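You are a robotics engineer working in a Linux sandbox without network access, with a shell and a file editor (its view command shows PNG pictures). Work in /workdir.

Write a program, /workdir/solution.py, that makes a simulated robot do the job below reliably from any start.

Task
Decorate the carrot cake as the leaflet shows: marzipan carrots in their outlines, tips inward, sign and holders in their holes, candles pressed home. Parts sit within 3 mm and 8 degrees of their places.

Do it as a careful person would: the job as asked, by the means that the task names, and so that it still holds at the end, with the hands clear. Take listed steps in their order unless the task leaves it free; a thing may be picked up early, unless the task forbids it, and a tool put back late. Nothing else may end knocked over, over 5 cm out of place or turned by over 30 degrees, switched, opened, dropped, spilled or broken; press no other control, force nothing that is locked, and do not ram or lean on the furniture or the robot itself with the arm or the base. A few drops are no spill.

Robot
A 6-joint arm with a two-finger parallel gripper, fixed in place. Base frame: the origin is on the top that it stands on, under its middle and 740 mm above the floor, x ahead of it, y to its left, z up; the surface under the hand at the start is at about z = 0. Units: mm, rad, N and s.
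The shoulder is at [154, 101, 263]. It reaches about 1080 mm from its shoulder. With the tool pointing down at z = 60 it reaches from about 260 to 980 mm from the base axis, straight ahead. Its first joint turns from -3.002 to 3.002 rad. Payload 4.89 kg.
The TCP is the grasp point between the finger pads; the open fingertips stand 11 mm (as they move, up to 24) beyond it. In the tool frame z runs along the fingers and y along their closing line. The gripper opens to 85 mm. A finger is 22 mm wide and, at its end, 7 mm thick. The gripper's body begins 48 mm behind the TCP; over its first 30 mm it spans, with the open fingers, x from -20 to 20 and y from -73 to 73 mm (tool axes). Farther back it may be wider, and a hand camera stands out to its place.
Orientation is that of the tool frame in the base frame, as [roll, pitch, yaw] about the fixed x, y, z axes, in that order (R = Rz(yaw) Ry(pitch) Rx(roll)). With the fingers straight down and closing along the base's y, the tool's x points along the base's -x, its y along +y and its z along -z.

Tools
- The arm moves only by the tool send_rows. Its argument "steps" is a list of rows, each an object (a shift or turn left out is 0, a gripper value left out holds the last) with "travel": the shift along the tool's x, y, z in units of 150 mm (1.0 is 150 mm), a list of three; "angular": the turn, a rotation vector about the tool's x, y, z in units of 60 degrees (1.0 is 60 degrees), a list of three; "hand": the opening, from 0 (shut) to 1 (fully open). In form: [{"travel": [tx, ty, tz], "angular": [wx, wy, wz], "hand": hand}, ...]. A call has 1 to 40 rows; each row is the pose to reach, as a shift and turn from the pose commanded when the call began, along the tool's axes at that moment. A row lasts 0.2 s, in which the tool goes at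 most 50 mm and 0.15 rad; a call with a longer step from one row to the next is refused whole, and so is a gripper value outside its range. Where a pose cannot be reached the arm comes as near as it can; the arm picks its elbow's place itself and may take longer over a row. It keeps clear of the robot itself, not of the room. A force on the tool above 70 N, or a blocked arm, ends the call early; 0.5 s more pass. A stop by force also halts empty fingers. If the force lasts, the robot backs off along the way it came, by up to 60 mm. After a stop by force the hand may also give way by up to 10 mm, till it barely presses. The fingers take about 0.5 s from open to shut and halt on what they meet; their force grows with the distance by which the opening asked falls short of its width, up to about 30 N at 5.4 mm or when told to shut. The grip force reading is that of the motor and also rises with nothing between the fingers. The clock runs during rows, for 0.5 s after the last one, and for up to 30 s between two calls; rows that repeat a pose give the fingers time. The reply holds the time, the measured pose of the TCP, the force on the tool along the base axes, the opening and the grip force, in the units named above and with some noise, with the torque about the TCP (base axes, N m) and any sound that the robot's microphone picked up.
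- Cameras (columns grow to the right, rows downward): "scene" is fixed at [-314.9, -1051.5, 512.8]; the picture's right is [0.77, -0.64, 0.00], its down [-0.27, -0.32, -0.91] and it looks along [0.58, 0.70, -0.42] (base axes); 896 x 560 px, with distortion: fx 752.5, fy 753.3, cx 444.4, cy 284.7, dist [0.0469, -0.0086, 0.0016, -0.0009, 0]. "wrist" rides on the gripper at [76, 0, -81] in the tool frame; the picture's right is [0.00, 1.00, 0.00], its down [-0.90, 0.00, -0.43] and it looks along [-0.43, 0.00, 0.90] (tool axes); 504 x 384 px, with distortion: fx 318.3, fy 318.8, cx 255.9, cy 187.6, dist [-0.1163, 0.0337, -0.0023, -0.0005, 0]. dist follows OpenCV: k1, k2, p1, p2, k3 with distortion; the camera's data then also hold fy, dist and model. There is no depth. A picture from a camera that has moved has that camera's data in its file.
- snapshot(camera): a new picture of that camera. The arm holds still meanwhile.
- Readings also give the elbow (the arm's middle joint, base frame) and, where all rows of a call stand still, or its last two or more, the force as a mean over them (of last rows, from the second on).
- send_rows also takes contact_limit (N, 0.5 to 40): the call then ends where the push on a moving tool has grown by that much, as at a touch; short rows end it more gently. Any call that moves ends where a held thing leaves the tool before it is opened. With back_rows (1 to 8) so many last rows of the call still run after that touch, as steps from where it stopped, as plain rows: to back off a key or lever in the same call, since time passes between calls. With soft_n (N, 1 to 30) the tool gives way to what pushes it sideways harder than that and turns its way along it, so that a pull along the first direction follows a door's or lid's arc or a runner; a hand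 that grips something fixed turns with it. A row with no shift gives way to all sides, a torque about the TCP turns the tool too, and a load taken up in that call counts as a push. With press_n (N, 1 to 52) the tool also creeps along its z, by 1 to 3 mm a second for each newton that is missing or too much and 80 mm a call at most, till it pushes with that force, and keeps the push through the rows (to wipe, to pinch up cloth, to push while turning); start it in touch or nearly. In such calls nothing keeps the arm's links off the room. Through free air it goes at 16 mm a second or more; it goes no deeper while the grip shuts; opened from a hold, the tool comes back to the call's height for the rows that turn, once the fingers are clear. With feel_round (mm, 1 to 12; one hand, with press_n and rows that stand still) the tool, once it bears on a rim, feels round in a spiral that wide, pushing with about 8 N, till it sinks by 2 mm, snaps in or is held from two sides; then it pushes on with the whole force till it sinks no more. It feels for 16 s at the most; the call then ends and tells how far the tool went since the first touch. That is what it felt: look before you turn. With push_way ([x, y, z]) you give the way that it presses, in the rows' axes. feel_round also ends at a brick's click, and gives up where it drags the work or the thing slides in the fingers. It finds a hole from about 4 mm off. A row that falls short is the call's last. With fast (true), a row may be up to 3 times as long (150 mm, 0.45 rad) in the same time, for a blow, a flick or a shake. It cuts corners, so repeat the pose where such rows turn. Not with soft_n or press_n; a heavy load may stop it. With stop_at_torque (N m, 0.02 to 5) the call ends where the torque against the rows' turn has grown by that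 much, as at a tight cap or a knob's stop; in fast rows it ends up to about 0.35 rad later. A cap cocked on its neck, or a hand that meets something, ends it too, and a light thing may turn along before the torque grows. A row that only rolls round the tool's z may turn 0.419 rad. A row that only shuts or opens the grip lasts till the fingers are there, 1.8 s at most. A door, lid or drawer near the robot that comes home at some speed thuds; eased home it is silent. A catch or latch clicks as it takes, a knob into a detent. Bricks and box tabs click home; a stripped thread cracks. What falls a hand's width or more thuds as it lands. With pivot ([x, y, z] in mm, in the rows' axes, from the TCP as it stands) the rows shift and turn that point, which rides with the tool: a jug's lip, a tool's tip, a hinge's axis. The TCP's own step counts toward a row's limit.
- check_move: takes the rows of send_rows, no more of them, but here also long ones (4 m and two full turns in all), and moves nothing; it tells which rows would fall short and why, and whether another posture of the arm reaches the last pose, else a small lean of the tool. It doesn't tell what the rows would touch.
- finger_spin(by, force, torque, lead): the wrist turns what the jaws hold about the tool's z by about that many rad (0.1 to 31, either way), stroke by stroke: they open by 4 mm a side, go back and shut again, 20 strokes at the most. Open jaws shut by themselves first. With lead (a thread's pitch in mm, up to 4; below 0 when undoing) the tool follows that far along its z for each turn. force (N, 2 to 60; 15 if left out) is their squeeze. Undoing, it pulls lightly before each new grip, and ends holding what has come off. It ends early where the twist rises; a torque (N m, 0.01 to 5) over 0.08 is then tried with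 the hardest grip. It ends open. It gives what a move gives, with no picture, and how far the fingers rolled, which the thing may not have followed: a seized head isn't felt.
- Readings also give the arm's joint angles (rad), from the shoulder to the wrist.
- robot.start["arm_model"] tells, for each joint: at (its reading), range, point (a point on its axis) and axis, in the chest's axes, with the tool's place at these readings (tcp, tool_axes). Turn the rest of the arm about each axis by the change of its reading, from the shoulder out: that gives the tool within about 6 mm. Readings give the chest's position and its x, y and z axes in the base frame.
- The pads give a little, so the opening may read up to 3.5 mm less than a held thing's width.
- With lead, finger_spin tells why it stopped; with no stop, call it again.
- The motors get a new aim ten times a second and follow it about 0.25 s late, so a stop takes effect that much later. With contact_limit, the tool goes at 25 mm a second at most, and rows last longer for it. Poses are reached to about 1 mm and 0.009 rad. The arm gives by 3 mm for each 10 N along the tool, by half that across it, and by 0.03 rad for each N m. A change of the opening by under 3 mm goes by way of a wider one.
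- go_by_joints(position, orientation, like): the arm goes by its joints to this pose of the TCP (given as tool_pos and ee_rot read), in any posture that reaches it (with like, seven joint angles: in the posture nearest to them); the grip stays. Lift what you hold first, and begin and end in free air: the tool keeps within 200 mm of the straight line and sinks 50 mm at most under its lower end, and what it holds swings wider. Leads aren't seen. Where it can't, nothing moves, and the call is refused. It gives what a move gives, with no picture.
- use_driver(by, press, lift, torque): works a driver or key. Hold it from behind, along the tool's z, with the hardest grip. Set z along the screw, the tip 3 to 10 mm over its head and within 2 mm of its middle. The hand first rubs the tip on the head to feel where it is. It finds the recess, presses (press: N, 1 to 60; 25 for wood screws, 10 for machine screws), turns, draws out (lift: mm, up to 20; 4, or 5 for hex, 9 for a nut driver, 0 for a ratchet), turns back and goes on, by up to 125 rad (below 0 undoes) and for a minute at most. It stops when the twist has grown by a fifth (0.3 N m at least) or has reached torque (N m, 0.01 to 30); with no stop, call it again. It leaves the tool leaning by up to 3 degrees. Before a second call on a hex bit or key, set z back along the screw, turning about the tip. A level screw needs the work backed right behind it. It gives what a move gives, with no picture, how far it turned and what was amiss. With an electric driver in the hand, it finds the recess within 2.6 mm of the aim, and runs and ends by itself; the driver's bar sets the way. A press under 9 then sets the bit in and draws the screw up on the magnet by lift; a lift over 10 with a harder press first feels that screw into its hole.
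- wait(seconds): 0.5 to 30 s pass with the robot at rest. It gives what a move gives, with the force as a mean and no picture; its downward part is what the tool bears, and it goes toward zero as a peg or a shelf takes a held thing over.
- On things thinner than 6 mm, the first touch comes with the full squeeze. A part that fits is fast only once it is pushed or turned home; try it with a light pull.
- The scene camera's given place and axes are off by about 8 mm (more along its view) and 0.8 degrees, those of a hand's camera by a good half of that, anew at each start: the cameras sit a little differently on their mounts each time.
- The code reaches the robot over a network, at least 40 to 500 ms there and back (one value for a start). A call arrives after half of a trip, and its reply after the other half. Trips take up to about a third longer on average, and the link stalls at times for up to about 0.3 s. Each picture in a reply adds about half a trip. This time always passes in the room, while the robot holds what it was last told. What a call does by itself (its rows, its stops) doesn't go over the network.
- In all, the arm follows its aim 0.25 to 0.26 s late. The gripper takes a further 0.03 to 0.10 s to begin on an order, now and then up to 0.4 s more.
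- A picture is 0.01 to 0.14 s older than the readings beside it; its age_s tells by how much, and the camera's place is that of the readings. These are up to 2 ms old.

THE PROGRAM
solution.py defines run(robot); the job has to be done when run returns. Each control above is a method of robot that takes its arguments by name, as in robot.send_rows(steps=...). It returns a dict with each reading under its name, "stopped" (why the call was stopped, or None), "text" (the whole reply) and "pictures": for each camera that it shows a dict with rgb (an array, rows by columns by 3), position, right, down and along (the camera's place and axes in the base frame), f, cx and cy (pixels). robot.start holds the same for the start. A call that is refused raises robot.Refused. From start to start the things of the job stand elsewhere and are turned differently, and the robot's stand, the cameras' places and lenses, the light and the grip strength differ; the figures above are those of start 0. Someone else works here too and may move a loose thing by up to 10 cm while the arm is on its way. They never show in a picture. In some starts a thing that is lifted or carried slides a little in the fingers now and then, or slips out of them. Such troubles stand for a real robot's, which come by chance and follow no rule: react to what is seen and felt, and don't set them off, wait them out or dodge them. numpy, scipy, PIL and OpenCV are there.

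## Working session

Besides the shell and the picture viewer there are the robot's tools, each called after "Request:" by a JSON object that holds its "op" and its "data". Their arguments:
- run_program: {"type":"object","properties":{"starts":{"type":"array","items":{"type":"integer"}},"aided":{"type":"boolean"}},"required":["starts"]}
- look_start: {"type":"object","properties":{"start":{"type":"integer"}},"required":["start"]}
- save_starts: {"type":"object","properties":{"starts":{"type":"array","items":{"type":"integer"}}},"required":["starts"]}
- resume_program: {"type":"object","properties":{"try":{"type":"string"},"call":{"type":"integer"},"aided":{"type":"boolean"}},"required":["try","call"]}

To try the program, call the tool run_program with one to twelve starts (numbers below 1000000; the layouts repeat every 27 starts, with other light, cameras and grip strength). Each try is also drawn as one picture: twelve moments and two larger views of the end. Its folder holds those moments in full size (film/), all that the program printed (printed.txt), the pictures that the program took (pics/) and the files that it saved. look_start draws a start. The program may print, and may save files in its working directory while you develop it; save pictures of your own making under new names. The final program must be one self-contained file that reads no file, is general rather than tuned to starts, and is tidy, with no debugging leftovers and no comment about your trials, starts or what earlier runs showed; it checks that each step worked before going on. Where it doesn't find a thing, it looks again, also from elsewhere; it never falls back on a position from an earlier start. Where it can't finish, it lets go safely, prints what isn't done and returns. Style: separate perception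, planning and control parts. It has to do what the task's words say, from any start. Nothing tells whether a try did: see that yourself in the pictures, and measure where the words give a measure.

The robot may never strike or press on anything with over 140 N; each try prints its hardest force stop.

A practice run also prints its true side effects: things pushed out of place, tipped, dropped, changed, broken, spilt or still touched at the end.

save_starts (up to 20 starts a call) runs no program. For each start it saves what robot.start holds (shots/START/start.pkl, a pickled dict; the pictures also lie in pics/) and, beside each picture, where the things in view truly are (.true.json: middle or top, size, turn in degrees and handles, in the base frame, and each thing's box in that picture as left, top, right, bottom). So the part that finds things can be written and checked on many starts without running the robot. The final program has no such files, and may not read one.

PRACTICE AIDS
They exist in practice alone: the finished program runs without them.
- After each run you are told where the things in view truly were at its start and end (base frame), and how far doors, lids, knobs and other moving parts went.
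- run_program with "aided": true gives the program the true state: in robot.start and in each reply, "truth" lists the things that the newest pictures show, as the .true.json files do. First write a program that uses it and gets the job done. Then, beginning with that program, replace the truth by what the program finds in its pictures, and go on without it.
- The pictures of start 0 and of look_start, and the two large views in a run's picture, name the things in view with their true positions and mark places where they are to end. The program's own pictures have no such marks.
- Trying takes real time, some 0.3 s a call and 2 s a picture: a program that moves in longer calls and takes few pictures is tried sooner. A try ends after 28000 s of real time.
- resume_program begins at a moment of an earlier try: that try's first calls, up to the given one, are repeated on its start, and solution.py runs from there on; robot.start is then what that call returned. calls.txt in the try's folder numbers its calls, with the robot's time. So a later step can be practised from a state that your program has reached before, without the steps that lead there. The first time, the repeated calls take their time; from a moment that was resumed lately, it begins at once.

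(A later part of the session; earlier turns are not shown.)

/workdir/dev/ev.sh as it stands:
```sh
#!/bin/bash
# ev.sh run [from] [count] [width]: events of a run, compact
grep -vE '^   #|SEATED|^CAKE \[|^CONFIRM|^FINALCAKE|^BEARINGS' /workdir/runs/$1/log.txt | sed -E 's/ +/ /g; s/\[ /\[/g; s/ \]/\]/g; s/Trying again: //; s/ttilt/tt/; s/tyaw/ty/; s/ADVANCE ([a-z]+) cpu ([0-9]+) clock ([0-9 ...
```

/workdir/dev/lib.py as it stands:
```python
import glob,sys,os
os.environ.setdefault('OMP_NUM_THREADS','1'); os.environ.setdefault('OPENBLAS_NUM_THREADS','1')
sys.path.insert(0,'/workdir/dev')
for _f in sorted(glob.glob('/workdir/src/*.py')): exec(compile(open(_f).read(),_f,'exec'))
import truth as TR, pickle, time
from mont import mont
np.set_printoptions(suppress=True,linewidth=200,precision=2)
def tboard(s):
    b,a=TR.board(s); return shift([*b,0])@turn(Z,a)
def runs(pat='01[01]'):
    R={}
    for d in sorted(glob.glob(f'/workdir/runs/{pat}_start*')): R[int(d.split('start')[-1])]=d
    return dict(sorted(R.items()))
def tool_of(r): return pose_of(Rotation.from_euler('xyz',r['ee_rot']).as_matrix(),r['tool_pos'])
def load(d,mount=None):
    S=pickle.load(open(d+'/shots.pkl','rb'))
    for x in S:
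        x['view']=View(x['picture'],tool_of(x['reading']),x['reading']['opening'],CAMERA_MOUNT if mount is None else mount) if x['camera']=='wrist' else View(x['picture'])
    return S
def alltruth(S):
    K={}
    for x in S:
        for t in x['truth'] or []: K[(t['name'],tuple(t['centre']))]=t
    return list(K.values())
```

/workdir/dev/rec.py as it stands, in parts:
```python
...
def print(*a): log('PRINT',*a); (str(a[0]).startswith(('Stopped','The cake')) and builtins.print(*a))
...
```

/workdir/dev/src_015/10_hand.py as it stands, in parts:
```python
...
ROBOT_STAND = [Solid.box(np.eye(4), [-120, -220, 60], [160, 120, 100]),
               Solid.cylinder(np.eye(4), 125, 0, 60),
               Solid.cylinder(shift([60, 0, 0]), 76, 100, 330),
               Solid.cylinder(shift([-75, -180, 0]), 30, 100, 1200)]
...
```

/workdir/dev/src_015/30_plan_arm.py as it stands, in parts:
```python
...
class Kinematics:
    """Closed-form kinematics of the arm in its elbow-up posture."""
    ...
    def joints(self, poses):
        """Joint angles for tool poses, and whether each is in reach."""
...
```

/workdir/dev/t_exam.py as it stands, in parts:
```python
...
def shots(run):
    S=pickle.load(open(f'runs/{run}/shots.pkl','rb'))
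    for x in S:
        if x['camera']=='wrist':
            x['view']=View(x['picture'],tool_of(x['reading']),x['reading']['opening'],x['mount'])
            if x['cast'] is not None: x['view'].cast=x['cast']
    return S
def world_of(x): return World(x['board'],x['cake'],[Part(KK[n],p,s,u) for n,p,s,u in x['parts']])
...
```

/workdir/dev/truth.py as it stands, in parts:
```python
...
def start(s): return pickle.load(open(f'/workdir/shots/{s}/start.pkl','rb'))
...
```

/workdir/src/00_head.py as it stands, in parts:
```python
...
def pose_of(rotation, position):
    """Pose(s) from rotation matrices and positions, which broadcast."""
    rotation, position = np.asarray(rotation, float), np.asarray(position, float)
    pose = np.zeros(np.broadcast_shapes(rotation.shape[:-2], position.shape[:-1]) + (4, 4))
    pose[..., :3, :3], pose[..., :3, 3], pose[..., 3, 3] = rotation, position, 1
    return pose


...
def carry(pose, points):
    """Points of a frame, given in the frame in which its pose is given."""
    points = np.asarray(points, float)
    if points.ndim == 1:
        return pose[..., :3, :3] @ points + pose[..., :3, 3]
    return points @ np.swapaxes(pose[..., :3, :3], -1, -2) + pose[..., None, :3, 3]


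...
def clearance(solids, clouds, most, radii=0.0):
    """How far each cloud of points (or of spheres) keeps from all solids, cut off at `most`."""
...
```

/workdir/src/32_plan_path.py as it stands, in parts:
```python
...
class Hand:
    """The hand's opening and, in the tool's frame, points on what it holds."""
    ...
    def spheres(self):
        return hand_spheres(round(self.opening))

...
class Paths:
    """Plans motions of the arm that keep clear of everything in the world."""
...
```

```bash
cd /workdir; grep -n -B12 -A32 'the hand cannot bring' runs/017_start8/log.txt | cut -c1-210; for s in 18 19 5; do tail -1 runs/017_start$s/log.txt; done
```

```text
693-   #686 t=1067.4 rows 2  [222.4, -454.7, 40.0] [ 180.   38. -162.] F [-0.3, -0.2, -0.6] o 31.8 0.0  
694-   #687 t=1068.3 rows 2  [223.3, -455.5, 39.1] [ 180.   38. -162.] F [-0.3, 0.2, -0.2] o 31.8 0.1  
695-   #688 t=1069.3 rows 2  [221.9, -455.2, 39.2] [ 180.   38. -162.] F [0.2, 0.2, 0.2] o 31.8 0.0  
696-   #689 t=1071.4 rows 8 {'contact_limit': 4.0} [229.4, -453.3, 30.4] [ 180.   38. -162.] F [-0.2, 0.0, -0.2] o 31.8 0.1  
697-   #690 t=1072.4 rows 2  [229.4, -452.4, 29.8] [ 180.   38. -162.] F [0.0, 0.2, 0.3] o 31.8 0.1  
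698-   #691 t=1073.3 rows 2  [229.4, -452.4, 29.8] [ 180.   38. -162.] F [0.0, -0.2, 0.3] o 31.8 0.2  
699-   #692 t=1074.3 rows 2  [230.0, -453.2, 29.9] [ 180.   38. -162.] F [-0.1, 0.0, -0.6] o 31.8 0.0  
700-   #693 t=1075.2 rows 2  [229.2, -453.2, 29.9] [ 180.   38. -162.] F [-0.6, 0.3, 0.5] o 31.8 0.1  
701-   #694 t=1076.4 rows 1  [228.9, -453.7, 30.4] [-180.   38. -162.] F [-0.3, -2.8, 1.7] o 15.8 37.1  ['mean force: [-0.3, -1.66, 1.13]']
702-TOOK holder grip 0 o32>15.8 37v pad(-4,5)  
703-   #695 t=1077.6 rows 3  [229.1, -453.4, 35.7] [ 180.   38. -162.] F [0.2, -0.6, -0.7] o 15.8 36.9  
704-   #696 t=1079.3 rows 6  [199.6, -463.1, 76.4] [ 180.   38. -162.] F [0.6, -0.1, -0.3] o 15.8 36.7  
705:PRINT Trying again: the hand cannot bring the holder there.
706-   #697 t=1113.5 rows 18 {'contact_limit': 3.0} [199.1, -462.9, 26.1] [ 180.   38. -162.] F [0.0, 0.1, -0.2] o 15.8 36.9  
707-   #698 t=1114.5 rows 1  [199.1, -462.9, 26.1] [ 180.   38. -162.] F [-0.2, -0.5, 0.1] o 24.8 0.0  ['mean force: [0.28, -0.04, 0.12]']
708-   #699 t=1116.2 rows 6  [185.7, -468.0, 46.3] [ 180.   38. -162.] F [0.0, -0.1, 0.1] o 24.8 0.0  
709-   #700 t=1117.8 rows 5  [159.1, -475.6, 80.7] [ 180.   38. -162.] F [-0.5, 0.6, -0.2] o 24.8 0.0  
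710-   #701 t=1118.8 rows 14 {'contact_limit': 5.0} [159.6, -476.4, 87.6] [ 180.   38. -162.] F [-0.5, 0.0, 0.0] o 24.8 0.1  ["out of reach, approached as far as the arm can: row 2 (row 2: the arm would meet th
711-PRINT Trying again: the camera cannot get there.
712-   #702 t=1149.5 rows 13 {'contact_limit': 5.0} [159.5, -476.4, 87.6] [ 180.   38. -162.] F [-0.4, 0.7, -0.4] o 24.8 0.1  ["out of reach, approached as far as the arm can: row 1 (row 1: the arm would meet t
713-PRINT Trying again: the camera cannot get there.
714-   #703 t=1180.3 rows 13 {'contact_limit': 5.0} [159.5, -476.4, 87.6] [ 180.   38. -162.] F [-0.7, -0.8, 0.3] o 24.8 0.0  ["out of reach, approached as far as the arm can: row 1 (row 1: the arm would meet t
715-PRINT Trying again: the camera cannot get there.
716-   #704 t=1211.0 rows 13 {'contact_limit': 5.0} [159.5, -476.4, 87.6] [ 180.   38. -162.] F [0.3, -1.1, -0.8] o 24.8 0.0  ["out of reach, approached as far as the arm can: row 1 (row 1: the arm would meet t
717-PRINT Trying again: the camera cannot get there.
718-   #705 t=1241.8 rows 13 {'contact_limit': 5.0} [159.5, -476.4, 87.6] [ 180.   38. -162.] F [-0.1, 0.4, 0.3] o 24.8 0.0  ["out of reach, approached as far as the arm can: row 1 (row 1: the arm would meet th
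719-PRINT Trying again: the camera cannot get there.
720-   #706 t=1272.5 rows 13 {'contact_limit': 5.0} [159.5, -476.4, 87.6] [ 180.   38. -162.] F [-0.7, -0.5, 0.1] o 24.8 0.1  ["out of reach, approached as far as the arm can: row 1 (row 1: the arm would meet t
721-PRINT Trying again: the camera cannot get there.
722-   #707 t=1303.3 rows 13 {'contact_limit': 5.0} [159.5, -476.4, 87.6] [ 180.   38. -162.] F [-0.4, -0.4, 0.2] o 24.8 0.2  ["out of reach, approached as far as the arm can: row 1 (row 1: the arm would meet t
723-PRINT Trying again: the camera cannot get there.
724-   #708 t=1334.0 rows 13 {'contact_limit': 5.0} [159.5, -476.4, 87.6] [ 180.   38. -162.] F [0.1, 0.0, 0.2] o 24.8 0.1  ["out of reach, approached as far as the arm can: row 1 (row 1: the arm would meet the
725-PRINT Trying again: the camera cannot get there.
726-   #709 t=1364.8 rows 13 {'contact_limit': 5.0} [159.5, -476.4, 87.6] [ 180.   38. -162.] F [0.2, -0.6, -0.7] o 24.8 0.1  ["out of reach, approached as far as the arm can: row 1 (row 1: the arm would meet t
727-PRINT Trying again: the camera cannot get there.
728-   #710 t=1395.6 rows 13 {'contact_limit': 5.0} [159.5, -476.4, 87.6] [ 180.   38. -162.] F [0.6, 0.4, -0.4] o 24.8 0.1  ["out of reach, approached as far as the arm can: row 1 (row 1: the arm would meet th
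729-PRINT Trying again: the camera cannot get there.
730-   #711 t=1426.4 rows 13 {'contact_limit': 5.0} [159.5, -476.4, 87.6] [ 180.   38. -162.] F [0.4, 0.8, 0.6] o 24.8 0.1  ["out of reach, approached as far as the arm can: row 1 (row 1: the arm would meet the
731-PRINT Trying again: the camera cannot get there.
732-   #712 t=1457.1 rows 13 {'contact_limit': 5.0} [159.5, -476.4, 87.6] [ 180.   38. -162.] F [-0.1, 0.6, -0.3] o 24.8 0.0  ["out of reach, approached as far as the arm can: row 1 (row 1: the arm would meet t
733-PRINT Trying again: the camera cannot get there.
734-   #713 t=1487.9 rows 13 {'contact_limit': 5.0} [159.5, -476.4, 87.6] [ 180.   38. -162.] F [1.1, 0.5, 0.4] o 24.8 0.0  ["out of reach, approached as far as the arm can: row 1 (row 1: the arm would meet the
735-PRINT Trying again: the camera cannot get there.
736-   #714 t=1518.8 rows 13 {'contact_limit': 5.0} [159.5, -476.4, 87.6] [ 180.   38. -162.] F [-0.2, -0.1, -0.6] o 24.8 0.1  ["out of reach, approached as far as the arm can: row 1 (row 1: the arm would meet 
737-PRINT Trying again: the camera cannot get there.
real 1836 cpu 244 shots 112 clock 1288.5
real 1456 cpu 188 shots 94 clock 978.6
real 1363 cpu 137 shots 86 clock 984.0
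```

```bash
cd /workdir; for s in 18 19 5; do dev/ev.sh 017_start$s 1 60 250; done
```

```text
ADV c98 t136 | EX carrot [440. -228.5 16.5] tilt 0 yaw 92 err [0.1 -0.5 -0.5] tt 0 ty 92.0 | SHOVE True [0. 70. 0.] 0
ADV c104 t193 | EX carrot [176.5 -277.6 16.5] GONE | EX carrot [154.9 -224.1 8.3] tilt 58 yaw 89 err [0.8 -0.1 0.9] tt 68 ty 89.0 | SHOVE True [-45. 0. 0.] 45^
ADV c112 t240 | EX carrot [263.2 -235.4 16.5] tilt 0 yaw 116 err [0.4 0.1 -0.5] tt 0 ty 116.0 | TOOK carrot grip 0 o32>15.5 0 pad(0,5)  | HOVER 0 d0 0 pt0 | LOW True 
ADV c119 t313 | EX carrot [150.4 -224.9 7.7] tilt 68 yaw 89 err [0.4 0.1 0.4] tt 68 ty 90.0
PRINT the hand cannot get at a carrot.
ADV c124 t332 | EX carrot [150.6 -224.7 7.7] tilt 70 yaw 89 err [0.5 0.3 0.4] tt 68 ty 90.0 | SHOVE True [-0. -70. 0.] 59^
ADV c129 t375 | EX carrot [109.9 -224.1 8.3] GONE | EX carrot [143. -242.9 7.7] tilt 70 yaw 89 err [-0.1 0.1 0.3] tt 68 ty 90.0 | NOWAY | SHOVE True [-64.7 -26.8 0.] 30v
ADV c140 t434 | EX carrot [78.3 -269.7 7.7] GONE | EX carrot [139.9 -243.5 7.7] tilt 70 yaw 89 err [-0.2 0.5 0.2] tt 68 ty 90.0 | TOOK carrot grip 1 o27>15.0 21^ pad(-6,3) skew20 bench | HOVER -1 d0 53^ pt38
ADV c147 t499 | EX carrot [329.5 -108.1 6.5] tilt 0 yaw 22 err [-0.2 0. -0.5] tt 0 ty 22.0 | TOOK carrot grip 0 o32>15.6 0 pad(0,5)  | HOVER 2 d0 0 pt0 | LOW True 
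ADV c153 t566 | EX carrot [436.9 -160.7 7.5] tilt 159 yaw 90 err [-1.1 -0.7 -3.5] tt 18 ty 93.0
PRINT the fingers did not get hold of the carrot.
ADV c157 t603 | EX carrot [437.5 -160.8 8.3] tilt 15 yaw 95 err [-0.1 -0.7 -1.4] tt 18 ty 93.0 | TOOK carrot grip 0 o32>15.5 17v pad(2,3)  | HOVER 1 d0 0 pt0 | LOW True 
ADV c162 t672 | EX holder [345.1 -288.6 18.] tilt 90 yaw 4 err [0.6 -0.3 -0.] tt 90 ty 93.0 | TOOK holder grip 0 o25>15.5 14v pad(-0,3)  | HOVER 2 d6 74^ pt0 | LOW True 
DOUBT carrot 2 0.87 [1.9 1.1 -0.2] [-0.3 1.4 0.6] err [0.4 0. -0.5] tt 0 ty -90.0
DOUBT carrot 2 0.79 [1.7 1. -0.2] [-0.2 1.6 0.6] err [0.4 0.1 -0.5] tt 0 ty -90.0
ADV c172 t762 | EX holder [175.8 -519. 17.9] tilt 90 yaw -17 err [-0.2 -0.1 -0.1] tt 90 ty -107.0 | TOOK holder grip 0 o32>16.0 30v pad(4,3)  | HOVER 0 d6 59^ pt0 | CAKE? | HOVER 0 d6 60^ pt0 | LOW True 
DOUBT carrot 2 0.88 [2. 1. -0.5] [0.3 1.2 0.6] err [0.4 -0.3 -1.3] tt 0 ty -90.0
ADV c179 t857 | EX holder [396.6 -603.2 18.] tilt 90 yaw 166 err [-0.2 0.5 -0.] tt 92 ty -104.0 | TOOK holder grip 1 o32>4.2 0 pad(2,5) bench | HOVER -1 d0 0 pt90
ADV c188 t912 | EX holder [399.6 -717.4 7.9] tilt 90 yaw 166 err [-0.2 0.3 -0.1] tt 92 ty -104.0 | TOOK holder grip 0 o32>16.1 30v pad(4,3)  | HOVER 1 d6 60^ pt0 | CAKE? | HOVER 1 d6 59^ pt0 | LOW True 
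DOUBT carrot 2 0.87 [1.8 0.9 -0.6] [-0.7 1.6 0.4] err [0.3 0.5 -0.6] tt 0 ty -90.0
DOUBT carrot 2 0.81 [1.9 0.8 -0.5] [0.7 1.5 0.3] err [0.2 0.4 -0.5] tt 0 ty -90.0
DOUBT carrot 2 0.77 [2. 0.8 -0.4] [1.4 1.2 0.5] err [0.1 0.2 -0.4] tt 0 ty -90.0
PRINT A carrot is not in its place.
ADV c197 t1022 | EX carrot [313.4 -470.6 83.4] tilt 0 yaw -90 err [0.4 0.4 -1.6] tt 0 ty -90.0
PRINT the fingers did not get hold of the carrot.
ADV c212 t1071 | EX carrot [313.3 -470.3 83.6] tilt 0 yaw -89 err [0.2 0.7 -1.4] tt 0 ty -90.0 | TOOK carrot grip 0 o25>15.9 0 pad(0,4)  | HOVER 2 d0 0 pt0 | LOW True 
ADV c227 t1140 | EX holder [453.3 -641.2 18.] tilt 90 yaw 34 err [-0.6 0.5 -0.] tt 92 ty 124.0 | TOOK holder grip 0 o32>15.9 0 pad(0,5) bench | HOVER -1 d0 0 pt90
ADV c235 t1203 | EX holder [328.4 -723.5 8.] tilt 90 yaw 26 err [-0.2 0.3 -0.] tt 92 ty 116.0 | TOOK holder grip 0 o32>16.1 29v pad(-2,0)  | HOVER 3 d0 59^ pt0 | CAKE? | HOVER 3 d0 59^ pt0 | LOW True 
ADV c244 t1288
ABORT stop at
real 1836 cpu 244 shots 112 clock 1288.5


ADV c76 t121 | EX carrot [-14. -427.1 6.5] tilt 0 yaw -51 err [-0.1 -0.2 -0.5] tt 0 ty -52.0 | TOOK carrot grip 0 o32>15.9 30^ pad(-5,3)  | HOVER 2 d0 30^ pt0 | LOW True 
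DOUBT carrot 2 0.89 [0.4 2. 0.2] [-0.3 0.1 3.1] err [0. -0.8 -0.3] tt 0 ty -87.0
ADV c81 t192 | EX carrot [355.5 -167. 6.5] tilt 0 yaw -32 err [0.2 -0.3 -0.5] tt 0 ty -33.0 | TOOK carrot grip 0 o56>15.4 0 pad(-6,5) skew40 bench | HOVER -1 d0 0 pt0
ADV c86 t247 | EX carrot [11.7 -725.1 6.5] tilt 0 yaw -137 err [-0.6 0.2 -0.5] tt 0 ty -138.0 | TOOK carrot grip 0 o32>15.5 0 pad(0,5)  | HOVER 1 d0 0 pt0 | LOW True 
DOUBT carrot 2 0.80 [0.1 2.3 -0.2] [-0.5 0.4 2.9] err [0.1 -0.2 -0.3] tt 0 ty -87.0
DOUBT carrot 2 0.78 [0.2 2.2 -0.2] [-1.3 1.5 2.9] err [0.1 -0.3 -0.1] tt 0 ty -87.0
DOUBT carrot 2 0.72 [0.2 2.3 -0.2] [0.3 1.3 3.] err [0.2 -0.3 -0.2] tt 0 ty -87.0
PRINT A carrot is not in its place.
ADV c92 t326 | EX carrot [214.1 -469.3 83.5] tilt 0 yaw -87 err [-0.2 -0.4 -1.5] tt 0 ty -87.0 | TOOK carrot grip 0 o32>15.8 0 pad(0,5)  | HOVER 2 d0 0 pt0 | CAKE? | HOVER 2 d0 0 pt0 | LOW True 
ADV c101 t400 | EX carrot [167.3 -148.9 6.5] tilt 0 yaw -18 err [0.6 -0.4 -0.5] tt 0 ty -18.0 | TOOK carrot grip 0 o40>16.4 30v pad(5,3) skew20 bench
PRINT a move ended early: out of reach.
ADV c139 t488 | EX carrot [10.2 -674.7 8.] GONE | EX carrot [-48.2 -687.4 6.5] tilt 0 yaw -132 err [0.1 0.3 -0.5] tt 0 ty -132.0 | TOOK carrot grip 0 o32>15.7 0 pad(0,5)  | HOVER 0 d0 0 pt0 | LOW True heard: thud
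ADV c147 t560 | EX holder [114.3 -677.7 7.9] tilt 90 yaw -8 err [-0.1 -0.3 -0.1] tt 90 ty -98.0 | TOOK holder grip 0 o25>15.8 15 pad(0,2) bench | HOVER -1 d0 0 pt90
ADV c154 t614 | EX holder [13. -721.7 8.] tilt 90 yaw -16 err [-0.2 -0.1 -0.] tt 90 ty -106.0 | TOOK holder grip 0 o32>16.0 15v pad(-0,3)  | HOVER 2 d6 75^ pt0 | LOW True 
ADV c159 t675 | EX holder [353.1 -669.8 7.] tilt 180 yaw 72 err [0.1 0.2 -0.5] tt 180 ty -137.0 | TOOK holder grip 1 o32>4.1 14v pad(0,9) bench | HOVER -1 d1 59^ pt105
ADV c167 t743 | EX holder [257.4 -761.5 8.] tilt 90 yaw 23 err [-0.4 -0.2 -0.] tt 90 ty -67.0 | TOOK holder grip 0 o32>15.6 30v pad(4,3)  | HOVER 0 d6 60^ pt0 | CAKE? | HOVER 0 d6 59^ pt0 | LOW True 
ADV c175 t819 | EX holder [289. -762. 8.] tilt 90 yaw 75 err [-0.4 -0.1 -0.] tt 90 ty 166.0 | TOOK holder grip 0 o32>15.5 14v pad(-0,3)  | HOVER 1 d6 75^ pt0 | LOW True 
ADV c180 t886 | EX holder [65.6 -750.2 8.] GONE | EX holder [122.2 -821.8 7.9] tilt 90 yaw 121 err [0. 0. -0.1] tt 90 ty 31.0 | TOOK holder grip 0 o32>15.9 45v pad(5,3)  | HOVER 3 d6 44^ pt0 | CAKE? | HOVER 3 d6 45^ pt0 | LOW True 
ADV c188 t978
ABORT stop at
real 1456 cpu 188 shots 94 clock 978.6


ADV c49 t69 | EX carrot [175.7 -364.2 16.5] tilt 0 yaw -17 err [-0.1 0.3 -0.5] tt 0 ty -17.0 | TOOK carrot grip 0 o32>15.6 0 pad(0,5)  | HOVER 0 d0 0 pt0 | LOW True 
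ADV c53 t141 | EX carrot [316.9 -175. 10.1] tilt 38 yaw 138 err [0.1 0.1 -0.4] tt 40 ty 138.0 | NOWAY
PRINT the fingers did not get hold of the carrot.
ADV c58 t172 | EX carrot [396.4 -100.6 6.5] tilt 0 yaw 165 err [0.2 0.1 -0.5] tt 0 ty 165.0
PRINT the fingers did not get hold of the carrot.
ADV c61 t212 | EX carrot [396.3 -100.7 6.5] GONE | EX carrot [429.9 -157.7 6.5] tilt 0 yaw 166 err [-0.2 0.1 -0.5] tt 0 ty 166.0 | TOOK carrot grip 0 o21>15.4 15^ pad(-0,3)  | HOVER 1 d0 15^ pt0 | CAKE? | HOVER 1 d0 15^ pt0 | LOW True 
ADV c69 t293 | EX carrot [316.8 -175. 10.1] tilt 38 yaw 138 err [0.1 0.1 -0.5] tt 40 ty 138.0 | NOWAY | TOOK carrot grip 0 o25>15.9 12 pad(9,5) skew20 bench | HOVER -1 d0 15v pt21
ADV c74 t351 | EX carrot [372.6 -126.4 6.5] tilt 0 yaw 88 err [0.4 0.6 -0.5] tt 0 ty 88.0 | TOOK carrot grip 0 o32>15.7 0 pad(0,5)  | HOVER 2 d0 0 pt0 | LOW True 
ADV c79 t419 | EX holder [262.9 -522.5 19.6] tilt 90 yaw 90 err [-0. -0. 1.6] tt 90 ty 1.0 | TOOK holder grip 0 o36>18.4 0 pad(7,7) skew20 bench | HOVER -1 d0 0 pt90
ADV c87 t475 | EX holder [77.4 -667. 8.] tilt 90 yaw 65 err [-0.5 0.4 -0.] tt 90 ty -25.0 | TOOK holder grip 0 o32>15.8 14v pad(-0,3)  | HOVER 2 d6 75^ pt0 | LOW True 
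ADV c93 t549 | EX holder [151.2 -573.5 7.9] tilt 90 yaw -97 err [-0.6 -0. -0.1] tt 90 ty -7.0
PRINT the fingers did not get hold of the holder.
ADV c98 t592 | EX holder [109.1 -538.8 8.] tilt 90 yaw 36 err [0.4 -0.3 -0.] tt 90 ty 125.0 | TOOK holder grip 0 o32>15.5 14v pad(-4,3)  | HOVER 0 d6 75^ pt0 | CAKE? | HOVER 0 d6 74^ pt0 | LOW True 
ADV c106 t673 | EX holder [378.8 -790.5 8.] tilt 90 yaw 119 err [0.4 0.2 -0.] tt 92 ty -152.0 | TOOK holder grip 0 o32>15.9 30v pad(4,3)  | HOVER 1 d6 60^ pt0 | CAKE? | HOVER 1 d6 59^ pt0 | LOW True 
ADV c113 t767 | EX holder [153.3 -574.1 8.6] tilt 73 yaw -77 err [0.2 -0.3 -0.1] tt 72 ty -30.0
PRINT the fingers did not get hold of the holder.
ADV c119 t812 | EX holder [153.3 -574.1 8.6] GONE | EX holder [145.2 -601.9 8.] tilt 90 yaw -88 err [-0.2 -0.4 0.] tt 90 ty 2.0
PRINT the fingers did not get hold of the holder.
ADV c126 t853 | EX holder [144.8 -601.9 8.] tilt 90 yaw -88 err [-0.6 -0.4 0.] tt 90 ty 2.0 | TOOK holder grip 0 o32>16.1 14 pad(0,2) bench | HOVER -1 d0 0 pt90
ADV c131 t909 | EX holder [72.3 -670. 8.] tilt 90 yaw -95 err [-0.9 -0.6 0.] tt 90 ty -5.0 | TOOK holder grip 0 o32>16.0 30^ pad(2,0)  | HOVER 3 d6 59v pt0 | LOW True 
ADV c137 t984
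ABORT stop at
real 1363 cpu 137 shots 86 clock 984.0
```

```bash
cd /workdir; show(){ grep -B$3 "$2" runs/017_start$1/log.txt | sed -E "s/\['mean force.*//; s/\{'contact_limit': ([0-9.]+)\}/L\1/; s/ +/ /g" | cut -c1-${4:-170}; }; show 19 'a move ended early' 4 420; grep -A14 'a move ended early' runs/017_start19/log.txt | cut -c1-200; grep -n thud runs/017*/log.txt | cut -c1-260; grep -m1 'the arm would meet' runs/017_start8/log.txt | cut -c130-420
```

```text
 #260 t=438.2 rows 2 [176.2, -149.2, 28.0] [-180. 30. 2.] F [-0.2, -0.3, 0.4] o 40.3 0.0 
 #261 t=439.4 rows 1 [176.2, -149.1, 27.9] [180. 30. 2.] F [0.9, 0.0, -0.1] o 16.4 22.1 
TOOK carrot grip 0 o40>16.4 30v pad(5,3) skew20 bench
 #262 t=440.3 rows 3 [176.2, -149.2, 27.9] [180. 30. 2.] F [-0.4, 0.8, -0.1] o 16.4 23.0 ["out of reach, approached as far as the arm can: row 1 (row 1: the arm would meet the robot's body; short by 4.0 mm and 0.0 rad)"]
PRINT Trying again: a move ended early: out of reach.
PRINT Trying again: a move ended early: out of reach.
   #264 t=449.5 rows 28  [176.2, -149.1, 37.0] [180.  30.   2.] F [-0.9, -0.9, -0.4] o 16.4 23.0  ["out of reach, approached as far as the arm can: row 1 (row 1: the arm would meet the robot's body; s
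   #266 t=479.7 rows 29  [12.7, -673.7, 193.5] [-180.   14.   23.] F [0.5, -0.3, 0.5] o 0.0 15.8 STOP stopped in row 26: the held thing left the tool; the commanded pose is now the measured one ['hear
   #268 t=482.6 rows 9  [206.7, -419.1, 184.4] [180.  -0.  40.] F [0.3, 0.6, -0.4] o 0.0 15.9  
   #269 t=484.1 rows 1  [206.7, -418.9, 184.9] [180.  -0.  40.] F [-0.2, 0.0, -0.4] o 85.0 0.1  ['mean force: [0.0, -0.2, -0.02]']
   #270 snap 46 wrist inspect/track_cake
   #272 t=488.1 rows 13  [166.8, -450.8, 184.4] [-180.    0.  -40.] F [0.9, 0.1, 0.6] o 85.0 0.0  
   #273 snap 47 wrist inspect/track_cake
CAKE [-0.2 -0.1  0.1] [-0.  -0.1 -0.1]
  SEATED carrot 1 0.85 [0.3 1.4 0.4] [0.2 0.9 1.2] err [-0.4  0.   0.3] ttilt 0 tyaw -178.0
  SEATED carrot 2 0.79 [-0.5 -0.7  0.7] [-1.3 -1.  -1.6] err [-0.2  0.3  0.4] ttilt 0 tyaw -91.0
ADVANCE carrot cpu 139 clock 488.1
   #275 t=492.1 rows 9  [6.9, -664.3, 106.0] [180.   0. -60.] F [-0.5, 0.3, 0.2] o 85.0 0.1  
   #276 snap 48 wrist examine
   #278 t=497.0 rows 17  [5.1, -680.1, 106.4] [180.  -0.  54.] F [-0.5, -0.1, -0.1] o 85.0 0.0  
runs/017_start19/log.txt:256:   #266 t=479.7 rows 29  [12.7, -673.7, 193.5] [-180.   14.   23.] F [0.5, -0.3, 0.5] o 0.0 15.8 STOP stopped in row 26: the held thing left the tool; the commanded pose is now the measured one ['heard: thud', 'stopped in row 26: t
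runs/017_start19/log.txt:303:LOWERED True  heard: thud
 reach, approached as far as the arm can: row 2 (row 2: the arm would meet the robot's body; short by 4.0 mm and 0.0 rad)"]
```

```bash
cd /workdir; for s in 8 18 5; do grep -B5 "did not get hold" runs/017_start$s/log.txt | sed -E "s/\['mean force.*//; s/\{'contact_limit': ([0-9.]+)\}/L\1/; s/ +/ /g; s/t=[0-9.]+ rows//" | awk '/^--/{next} /PRINT/{print "   ----"; next} {a[NR]=$0; print}' | cut -c1-150 | awk 'NR%6==1||NR%6==2||NR%6==3||NR%6==0'; done
```

```text
 #143  2 [665.0, -138.5, 28.6] [-177. -6. -64.] F [0.9, 0.6, -0.2] o 72.6 0.1 
 #144  2 [666.6, -139.6, 29.2] [-177. -6. -64.] F [0.6, -0.7, -0.1] o 72.6 0.1 
 #145  1 [668.0, -139.5, 38.0] [-176. -7. -65.] F [-2.2, 2.6, 19.1] o 0.2 27.1 
   ----
 #351  2 [739.0, -247.8, 27.6] [180. 15. 28.] F [0.7, 0.3, 0.3] o 68.3 0.1 
 #352  2 [738.8, -249.3, 26.7] [180. 15. 28.] F [-0.3, 0.1, 0.7] o 68.3 0.0 
 #353  1 [740.3, -250.1, 35.1] [180. 15. 28.] F [0.5, -0.7, 13.4] o 0.0 26.9 
   ----
 #294  6 [416.5, -186.0, 93.6] [165. -16. 92.] F [0.3, 0.4, -0.3] o 31.7 0.0 
 #295  14 L4.0 [428.0, -167.0, 36.3] [165. -16. 92.] F [0.0, -0.3, 0.4] o 31.7 0.1 
 #296  2 [428.9, -167.4, 37.3] [165. -16. 92.] F [0.5, -1.0, -0.1] o 31.7 0.1 
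   ----
 #575  2 [312.8, -473.8, 115.6] [-180. -0. -90.] F [0.5, 0.7, 1.1] o 24.8 0.0 
 #576  2 [314.4, -473.3, 114.6] [-180. -0. -90.] F [0.4, -0.8, -0.1] o 24.8 0.0 
 #577  2 [313.4, -472.9, 115.8] [-180. -0. -90.] F [-0.1, 0.1, -0.5] o 24.8 0.0 
   ----
 #77 snap 15 wrist pinch/confirm
CONFIRM carrot [ 316.6 -175.1 10.3] tilt 38 yaw 138 err [-0.2 0. -0.3] ttilt 40 tyaw 138.0
 #78  2 [319.6, -149.2, 96.9] [-171. 14. 116.] F [-0.6, -0.4, -0.1] o 36.1 0.0 
   ----
 #100  2 [393.9, -100.1, 24.8] [-180. 0. 165.] F [0.1, -0.6, 0.0] o 32.0 0.0 
 #101  2 [394.5, -100.4, 25.4] [-180. 0. 165.] F [1.3, -0.3, 1.8] o 32.0 0.1 
 #102  1 [394.4, -100.4, 25.3] [-180. 0. 165.] F [-0.1, 0.6, 0.0] o 0.0 19.9 
   ----
 #327  2 [141.0, -552.8, 28.7] [165. 0. 103.] F [0.5, 0.4, 0.2] o 28.9 0.1 
 #328  2 [139.4, -553.1, 29.7] [165. 0. 103.] F [-0.5, 0.5, -0.8] o 28.9 0.1 
 #329  1 [139.4, -553.0, 29.6] [165. 0. 103.] F [-0.1, -0.2, 0.4] o 0.0 19.9 
   ----
 #456  2 [131.9, -568.6, 25.1] [180. 1. 163.] F [0.5, 0.7, 0.1] o 62.0 0.0 
 #457  2 [132.3, -570.1, 26.1] [180. 1. 163.] F [-0.1, -0.1, 0.7] o 62.0 0.1 
 #458  1 [132.3, -570.0, 25.9] [180. 1. 163.] F [-0.5, -0.1, 0.1] o 0.1 15.5 
   ----
CONFIRM holder [ 145.1 -601.9 8. ] tilt 90 yaw -88 err [-0.3 -0.4 -0. ] ttilt 90 tyaw 2.0
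 #480  2 [144.0, -582.8, 99.1] [-180. 0. 92.] F [0.0, 0.2, -0.3] o 21.3 0.1 
 #481  13 L4.0 [144.5, -582.9, 41.1] [-180. 0. 92.] F [-0.1, 0.1, -0.2] o 21.3 0.0 
   ----
```

```bash
cd /workdir; cat > /tmp/t.py <<'EOF'
from t_exam import *
S=shots('017_start8'); x=S[-1]; w=world_of(x); K=Kinematics(TR.start(8)); P=Paths(K,w)
print('low',np.degrees(K.low),'high',np.degrees(K.high))
def T(p,e): return pose_of(Rotation.from_euler('xyz',e,degrees=True).as_matrix(),p)
def parts(T,H):
    solids=w.solids(); q,ok=K.joints(T); c,r=K.spheres(q)
    d=dict(f=clearance(solids,carry(T,H.points),40),F=clearance(ROBOT_STAND,carry(T,H.points),40)-4,h=clearance(solids,carry(T,H.spheres[:,:3]),40,H.spheres[:,3])-3,H=clearance(ROBOT_STAND,carry(T,H.spheres[:,:3]),40,H.spheres[:,3])-6,a=clearance(solids,c,40,r)-8,A=clearance(ROBOT_STAND,c,40,r)-8)
    print(T[:3,3],np.degrees(q).round(),ok,{k:round(float(v),1) for k,v in d.items()})
for p in ([228.9,-453.7,30.4],[199.6,-463.1,76.4],[199.6,-463.1,120],[159.1,-475.6,80.7],[159.6,-476.4,87.6],[159.6,-476.4,100]): parts(T(p,[180,38,-162]),Hand(16))
print(x['reading']['joint angles'])
S=shots('017_start19'); x=[y for y in S if y['n']<262][-1]; w=world_of(x); K=Kinematics(TR.start(19))
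for p in ([176.2,-149.2,27.9],[176.2,-149.2,33],[176.2,-149.2,37],[176.2,-149.2,45]): parts(T(p,[180,30,2]),Hand(16))
EOF
./py /tmp/t.py; grep -E '#26[2-4] ' runs/017_start19/log.txt | cut -c100-400; grep -E '^(70[01]|26[2-4]) ' runs/017_start8/calls.txt | head -3 | cut -c1-200; grep -h -o "row [0-9]*: [a-z' ]*" runs/01[2-7]*/log.txt | sed 's/row [0-9]*//' | sort | uniq -c
```

```text
low [-166.56  -91.56    5.44  -62.56   35.   -171.56] high [166.56 108.56 160.56 269.56 142.   171.56]
[ 228.9 -453.7   30.4] [-102.   33.  123.  135.   58. -127.] True {'f': -0.3, 'F': 36.0, 'h': 22.3, 'H': 34.0, 'a': 32.0, 'A': 24.3}
[ 199.6 -463.1   76.4] [-105.   27.  121.  125.   59. -130.] True {'f': 40.0, 'F': 36.0, 'h': 37.0, 'H': 34.0, 'a': 32.0, 'A': 9.0}
[ 199.6 -463.1  120. ] [-105.   22.  120.  118.   59. -130.] True {'f': 40.0, 'F': 36.0, 'h': 37.0, 'H': 34.0, 'a': 32.0, 'A': 9.1}
[ 159.1 -475.6   80.7] [-110.   28.  118.  121.   61. -134.] True {'f': 40.0, 'F': 36.0, 'h': 37.0, 'H': 34.0, 'a': 32.0, 'A': -5.8}
[ 159.6 -476.4   87.6] [-109.   27.  118.  120.   61. -134.] True {'f': 40.0, 'F': 36.0, 'h': 37.0, 'H': 34.0, 'a': 32.0, 'A': -5.3}
[ 159.6 -476.4  100. ] [-109.   25.  118.  118.   61. -134.] True {'f': 40.0, 'F': 36.0, 'h': 37.0, 'H': 34.0, 'a': 32.0, 'A': -5.5}
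[-1.864, 0.464, 0.0, 2.098, 2.135, 1.038, -2.306]
[ 176.2 -149.2   27.9] [-60.  23. 160. 167. 116. 121.] True {'f': -3.1, 'F': 15.7, 'h': 20.1, 'H': 5.5, 'a': 21.1, 'A': 19.6}
[ 176.2 -149.2   33. ] [-60.  21. 160. 165. 116. 121.] True {'f': -2.1, 'F': 12.1, 'h': 24.8, 'H': 4.3, 'a': 27.9, 'A': 19.6}
[ 176.2 -149.2   37. ] [-60.  19. 160. 164. 116. 121.] True {'f': -2.1, 'F': 9.9, 'h': 28.6, 'H': 4.2, 'a': 32.0, 'A': 19.6}
[ 176.2 -149.2   45. ] [-60.  16. 160. 161. 116. 121.] True {'f': 5.8, 'F': 5.9, 'h': 32.3, 'H': 4.2, 'a': 32.0, 'A': 17.3}
ut of reach, approached as far as the arm can: row 1 (row 1: the arm would meet the robot's body; short by 4.0 mm and 0.0 rad)"]
"out of reach, approached as far as the arm can: row 1 (row 1: the arm would meet the robot's body; short by 14.0 mm and 0.0 rad)"]
262 454.6 s send_rows
263 455.5 s send_rows
264 457.7 s send_rows
     12 : 
     14 :  
      2 : it sank and bears again
     76 : the arm would meet the robot's body
    616 : the force on the tool changed by as much as was asked
     26 : the held thing left the tool
```

```bash
cd /workdir; for s in 8 18; do grep -B7 "^SHOVE" runs/017_start$s/log.txt | sed -E "s/\['mean force.*//; s/\{'contact_limit': ([0-9.]+)\}/L\1/; s/ +/ /g; s/t=[0-9.]+ rows//; s/STOP.*/STOP/; s/ o 0.*[0-9] ?$//" | grep -vE '^--' | awk '{a[NR%8]=$0} /^SHOVE/{for(i=4;i<=6;i++){k=(NR-8+i)%8; if(i<6)print a[k]}; print $0}' | cut -c1-150; done; grep -A9 'CONFIRM carrot \[ 316.6' runs/017_start5/log.txt | head -5 | cut -c1-220;  grep -B12 -m1 'did not get hold' runs/017_start18/log.txt | cut -c1-180 | head -8
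```

```text
 #47  2 [667.6, -179.4, 34.7] [-180. 0. 157.] F [-0.8, -0.1, 0.1]
 #48  33 L5.0 [667.3, -154.1, 34.7] [180. -0. 158.] F [-0.4, 0.0, 0.7] o 0.1 28.9 STOP
SHOVE True [ 0. 70. 0.] 0
 #66  8 L4.0 [702.6, -236.3, 36.9] [-180. -15. -158.] F [-0.2, 0.1, -0.3]
 #67  15 L5.0 [724.8, -246.4, 37.5] [-180. -15. -158.] F [0.8, 0.3, -0.1] o 0.1 29.0 STOP
SHOVE True [23.1 -9.6 0. ] 14^
 #59  2 [440.1, -271.8, 34.9] [180. 0. 180.] F [0.3, -0.2, -0.3]
 #60  33 L5.0 [438.5, -193.0, 35.7] [180. 0. 180.] F [0.3, 0.0, 0.7]
SHOVE True [ 0. 70. 0.] 0
 #87  2 [178.9, -230.5, 35.9] [180. -45. 90.] F [0.1, -0.1, -0.2]
 #88  24 L5.0 [162.1, -232.2, 36.9] [180. -45. 90.] F [-0.9, -0.3, -0.5] o 0.0 19.5 STOP
SHOVE True [-45. 0. 0.] 45^
 #164  2 [165.5, -192.4, 32.5] [-180. -60. 180.] F [-0.3, 0.6, 0.1]
 #165  33 L5.0 [165.8, -229.8, 32.8] [-180. -60. 180.] F [1.1, 0.5, -0.3] o 0.0 19.4 STOP
SHOVE True [ -0. -70. 0.] 59^
 #196  2 [166.1, -234.2, 36.9] [-180. 30. -67.] F [1.0, 0.3, -0.2]
 #197  34 L5.0 [154.0, -239.8, 36.8] [-180. 30. -67.] F [0.3, -0.4, -0.2] o 0.2 17.7 STOP
SHOVE True [-64.7 -26.8 0. ] 30v
CONFIRM carrot [ 316.6 -175.1   10.3] tilt 38 yaw 138 err [-0.2  0.  -0.3] ttilt 40 tyaw 138.0
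   #78 t=164.9 rows 2  [319.6, -149.2, 96.9] [-171.   14.  116.] F [-0.6, -0.4, -0.1] o 36.1 0.0  
   #79 t=167.1 rows 13 {'contact_limit': 4.0} [318.0, -157.5, 71.5] [-171.   14.  116.] F [-0.6, 0.1, -0.3] o 35.5 0.0  ["out of reach, approached as far as the arm can: row 7 (row 7: the arm would meet the robot's body;
   #80 t=168.8 rows 4  [319.2, -149.7, 97.4] [-171.   14.  116.] F [0.8, -0.3, -0.2] o 35.8 0.1  
PRINT Trying again: the fingers did not get hold of the carrot.
   #287 snap 44 wrist examine
EXAMINE carrot [ 436.9 -160.7    7.5] tilt 159 yaw 90 err [-1.1 -0.7 -3.5] ttilt 18 tyaw 93.0
   #288 t=581.2 rows 1  [391.4, -181.6, 99.6] [180.  -0. -40.] F [0.1, 0.5, -0.5] o 31.7 0.0  ['mean force: [0.06, -0.26, -0.3]']
   #291 t=586.5 rows 18  [436.8, -166.3, 144.4] [-175.    1.   69.] F [-0.6, -0.6, 0.2] o 31.7 0.0  
   #292 t=588.5 rows 6  [444.6, -158.4, 96.2] [-175.   -1.   89.] F [-0.1, 0.2, 0.7] o 31.7 0.0  
   #293 snap 45 wrist pinch/confirm
CONFIRM carrot [ 437.1 -160.7    6.5] tilt 164 yaw 93 err [-0.6 -0.5 -5.9] ttilt 18 tyaw 93.0
   #294 t=591.3 rows 6  [416.5, -186.0, 93.6] [165. -16.  92.] F [0.3, 0.4, -0.3] o 31.7 0.0  
```

```bash
cd /workdir; grep -E '#48[1-3] ' runs/017_start5/log.txt | cut -c1-300; grep -E '#57[3-9] ' runs/017_start18/log.txt | cut -c1-220; grep -h 'REFUSED' runs/017*/log.txt | wc -l;  grep -c 'rows' runs/017_start5/log.txt; grep -E '#29[6-9] ' runs/017_start18/log.txt | cut -c1-220; grep -B8 -A3 '#570 ' runs/017_start18/log.txt | cut -c1-200 | head -5
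```

```text
   #481 t=845.9 rows 13 {'contact_limit': 4.0} [144.5, -582.9, 41.1] [-180.    0.   92.] F [-0.1, 0.1, -0.2] o 21.3 0.0  
   #482 t=848.0 rows 7 {'contact_limit': 4.0} [144.9, -582.5, 33.2] [-180.    0.   92.] F [0.0, 0.7, -0.4] o 21.3 0.1 STOP stopped in row 6: the force on the tool changed by as much as was asked; the commanded pose now lies on the row's line, as far along as the tool got ["stopped in row 6: the forc
   #483 t=850.2 rows 7  [143.9, -583.5, 98.8] [-180.   -0.   92.] F [1.2, -0.5, -0.6] o 21.3 0.1  
   #573 t=1053.6 rows 13 {'contact_limit': 4.0} [312.8, -474.5, 116.0] [-180.   -0.  -90.] F [-0.2, 0.6, 1.0] o 24.8 0.0  
   #574 t=1054.8 rows 2  [314.2, -471.1, 114.4] [-180.   -0.  -90.] F [-0.4, 0.6, -0.6] o 24.8 0.0  
   #575 t=1056.0 rows 2  [312.8, -473.8, 115.6] [-180.   -0.  -90.] F [0.5, 0.7, 1.1] o 24.8 0.0  
   #576 t=1057.2 rows 2  [314.4, -473.3, 114.6] [-180.   -0.  -90.] F [0.4, -0.8, -0.1] o 24.8 0.0  
   #577 t=1058.4 rows 2  [313.4, -472.9, 115.8] [-180.   -0.  -90.] F [-0.1, 0.1, -0.5] o 24.8 0.0  
   #578 t=1061.0 rows 8 {'contact_limit': 4.0} [312.7, -470.6, 103.1] [-180.   -0.  -90.] F [-0.5, 1.3, -0.1] o 24.8 0.0 STOP stopped in row 8: the force on the tool changed by as much as was asked; the commanded pose no
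   #579 t=1063.2 rows 7  [313.6, -471.4, 172.5] [-180.   -0.  -90.] F [0.0, -0.9, 0.2] o 24.8 0.0  
3
368
   #296 t=596.1 rows 2  [428.9, -167.4, 37.3] [165. -16.  92.] F [0.5, -1.0, -0.1] o 31.7 0.1  
   #297 t=598.3 rows 8 {'contact_limit': 4.0} [431.8, -165.6, 29.7] [165. -16.  92.] F [-0.9, -1.5, 0.2] o 31.7 0.0 STOP stopped in row 6: the force on the tool changed by as much as was asked; the commanded pose now lie
   #298 t=600.5 rows 7  [412.9, -183.0, 90.3] [165. -16.  92.] F [-0.3, 0.5, 1.7] o 31.7 0.0  
   #299 t=603.9 rows 13 {'contact_limit': 5.0} [413.6, -184.1, 150.7] [165. -16.  92.] F [-0.7, 0.5, 0.5] o 31.7 0.1  
PRINT A carrot is not in its place.
ADVANCE carrot cpu 197 clock 1022.5
   #562 t=1025.6 rows 4  [322.0, -459.4, 178.0] [ 180.    0. -100.] F [-0.7, -0.2, -0.4] o 85.1 0.1  
   #563 snap 89 wrist examine
   #565 t=1030.0 rows 13  [335.5, -426.6, 174.3] [-180.   -0. -180.] F [-0.6, -0.3, -0.2] o 85.1 0.0  
```

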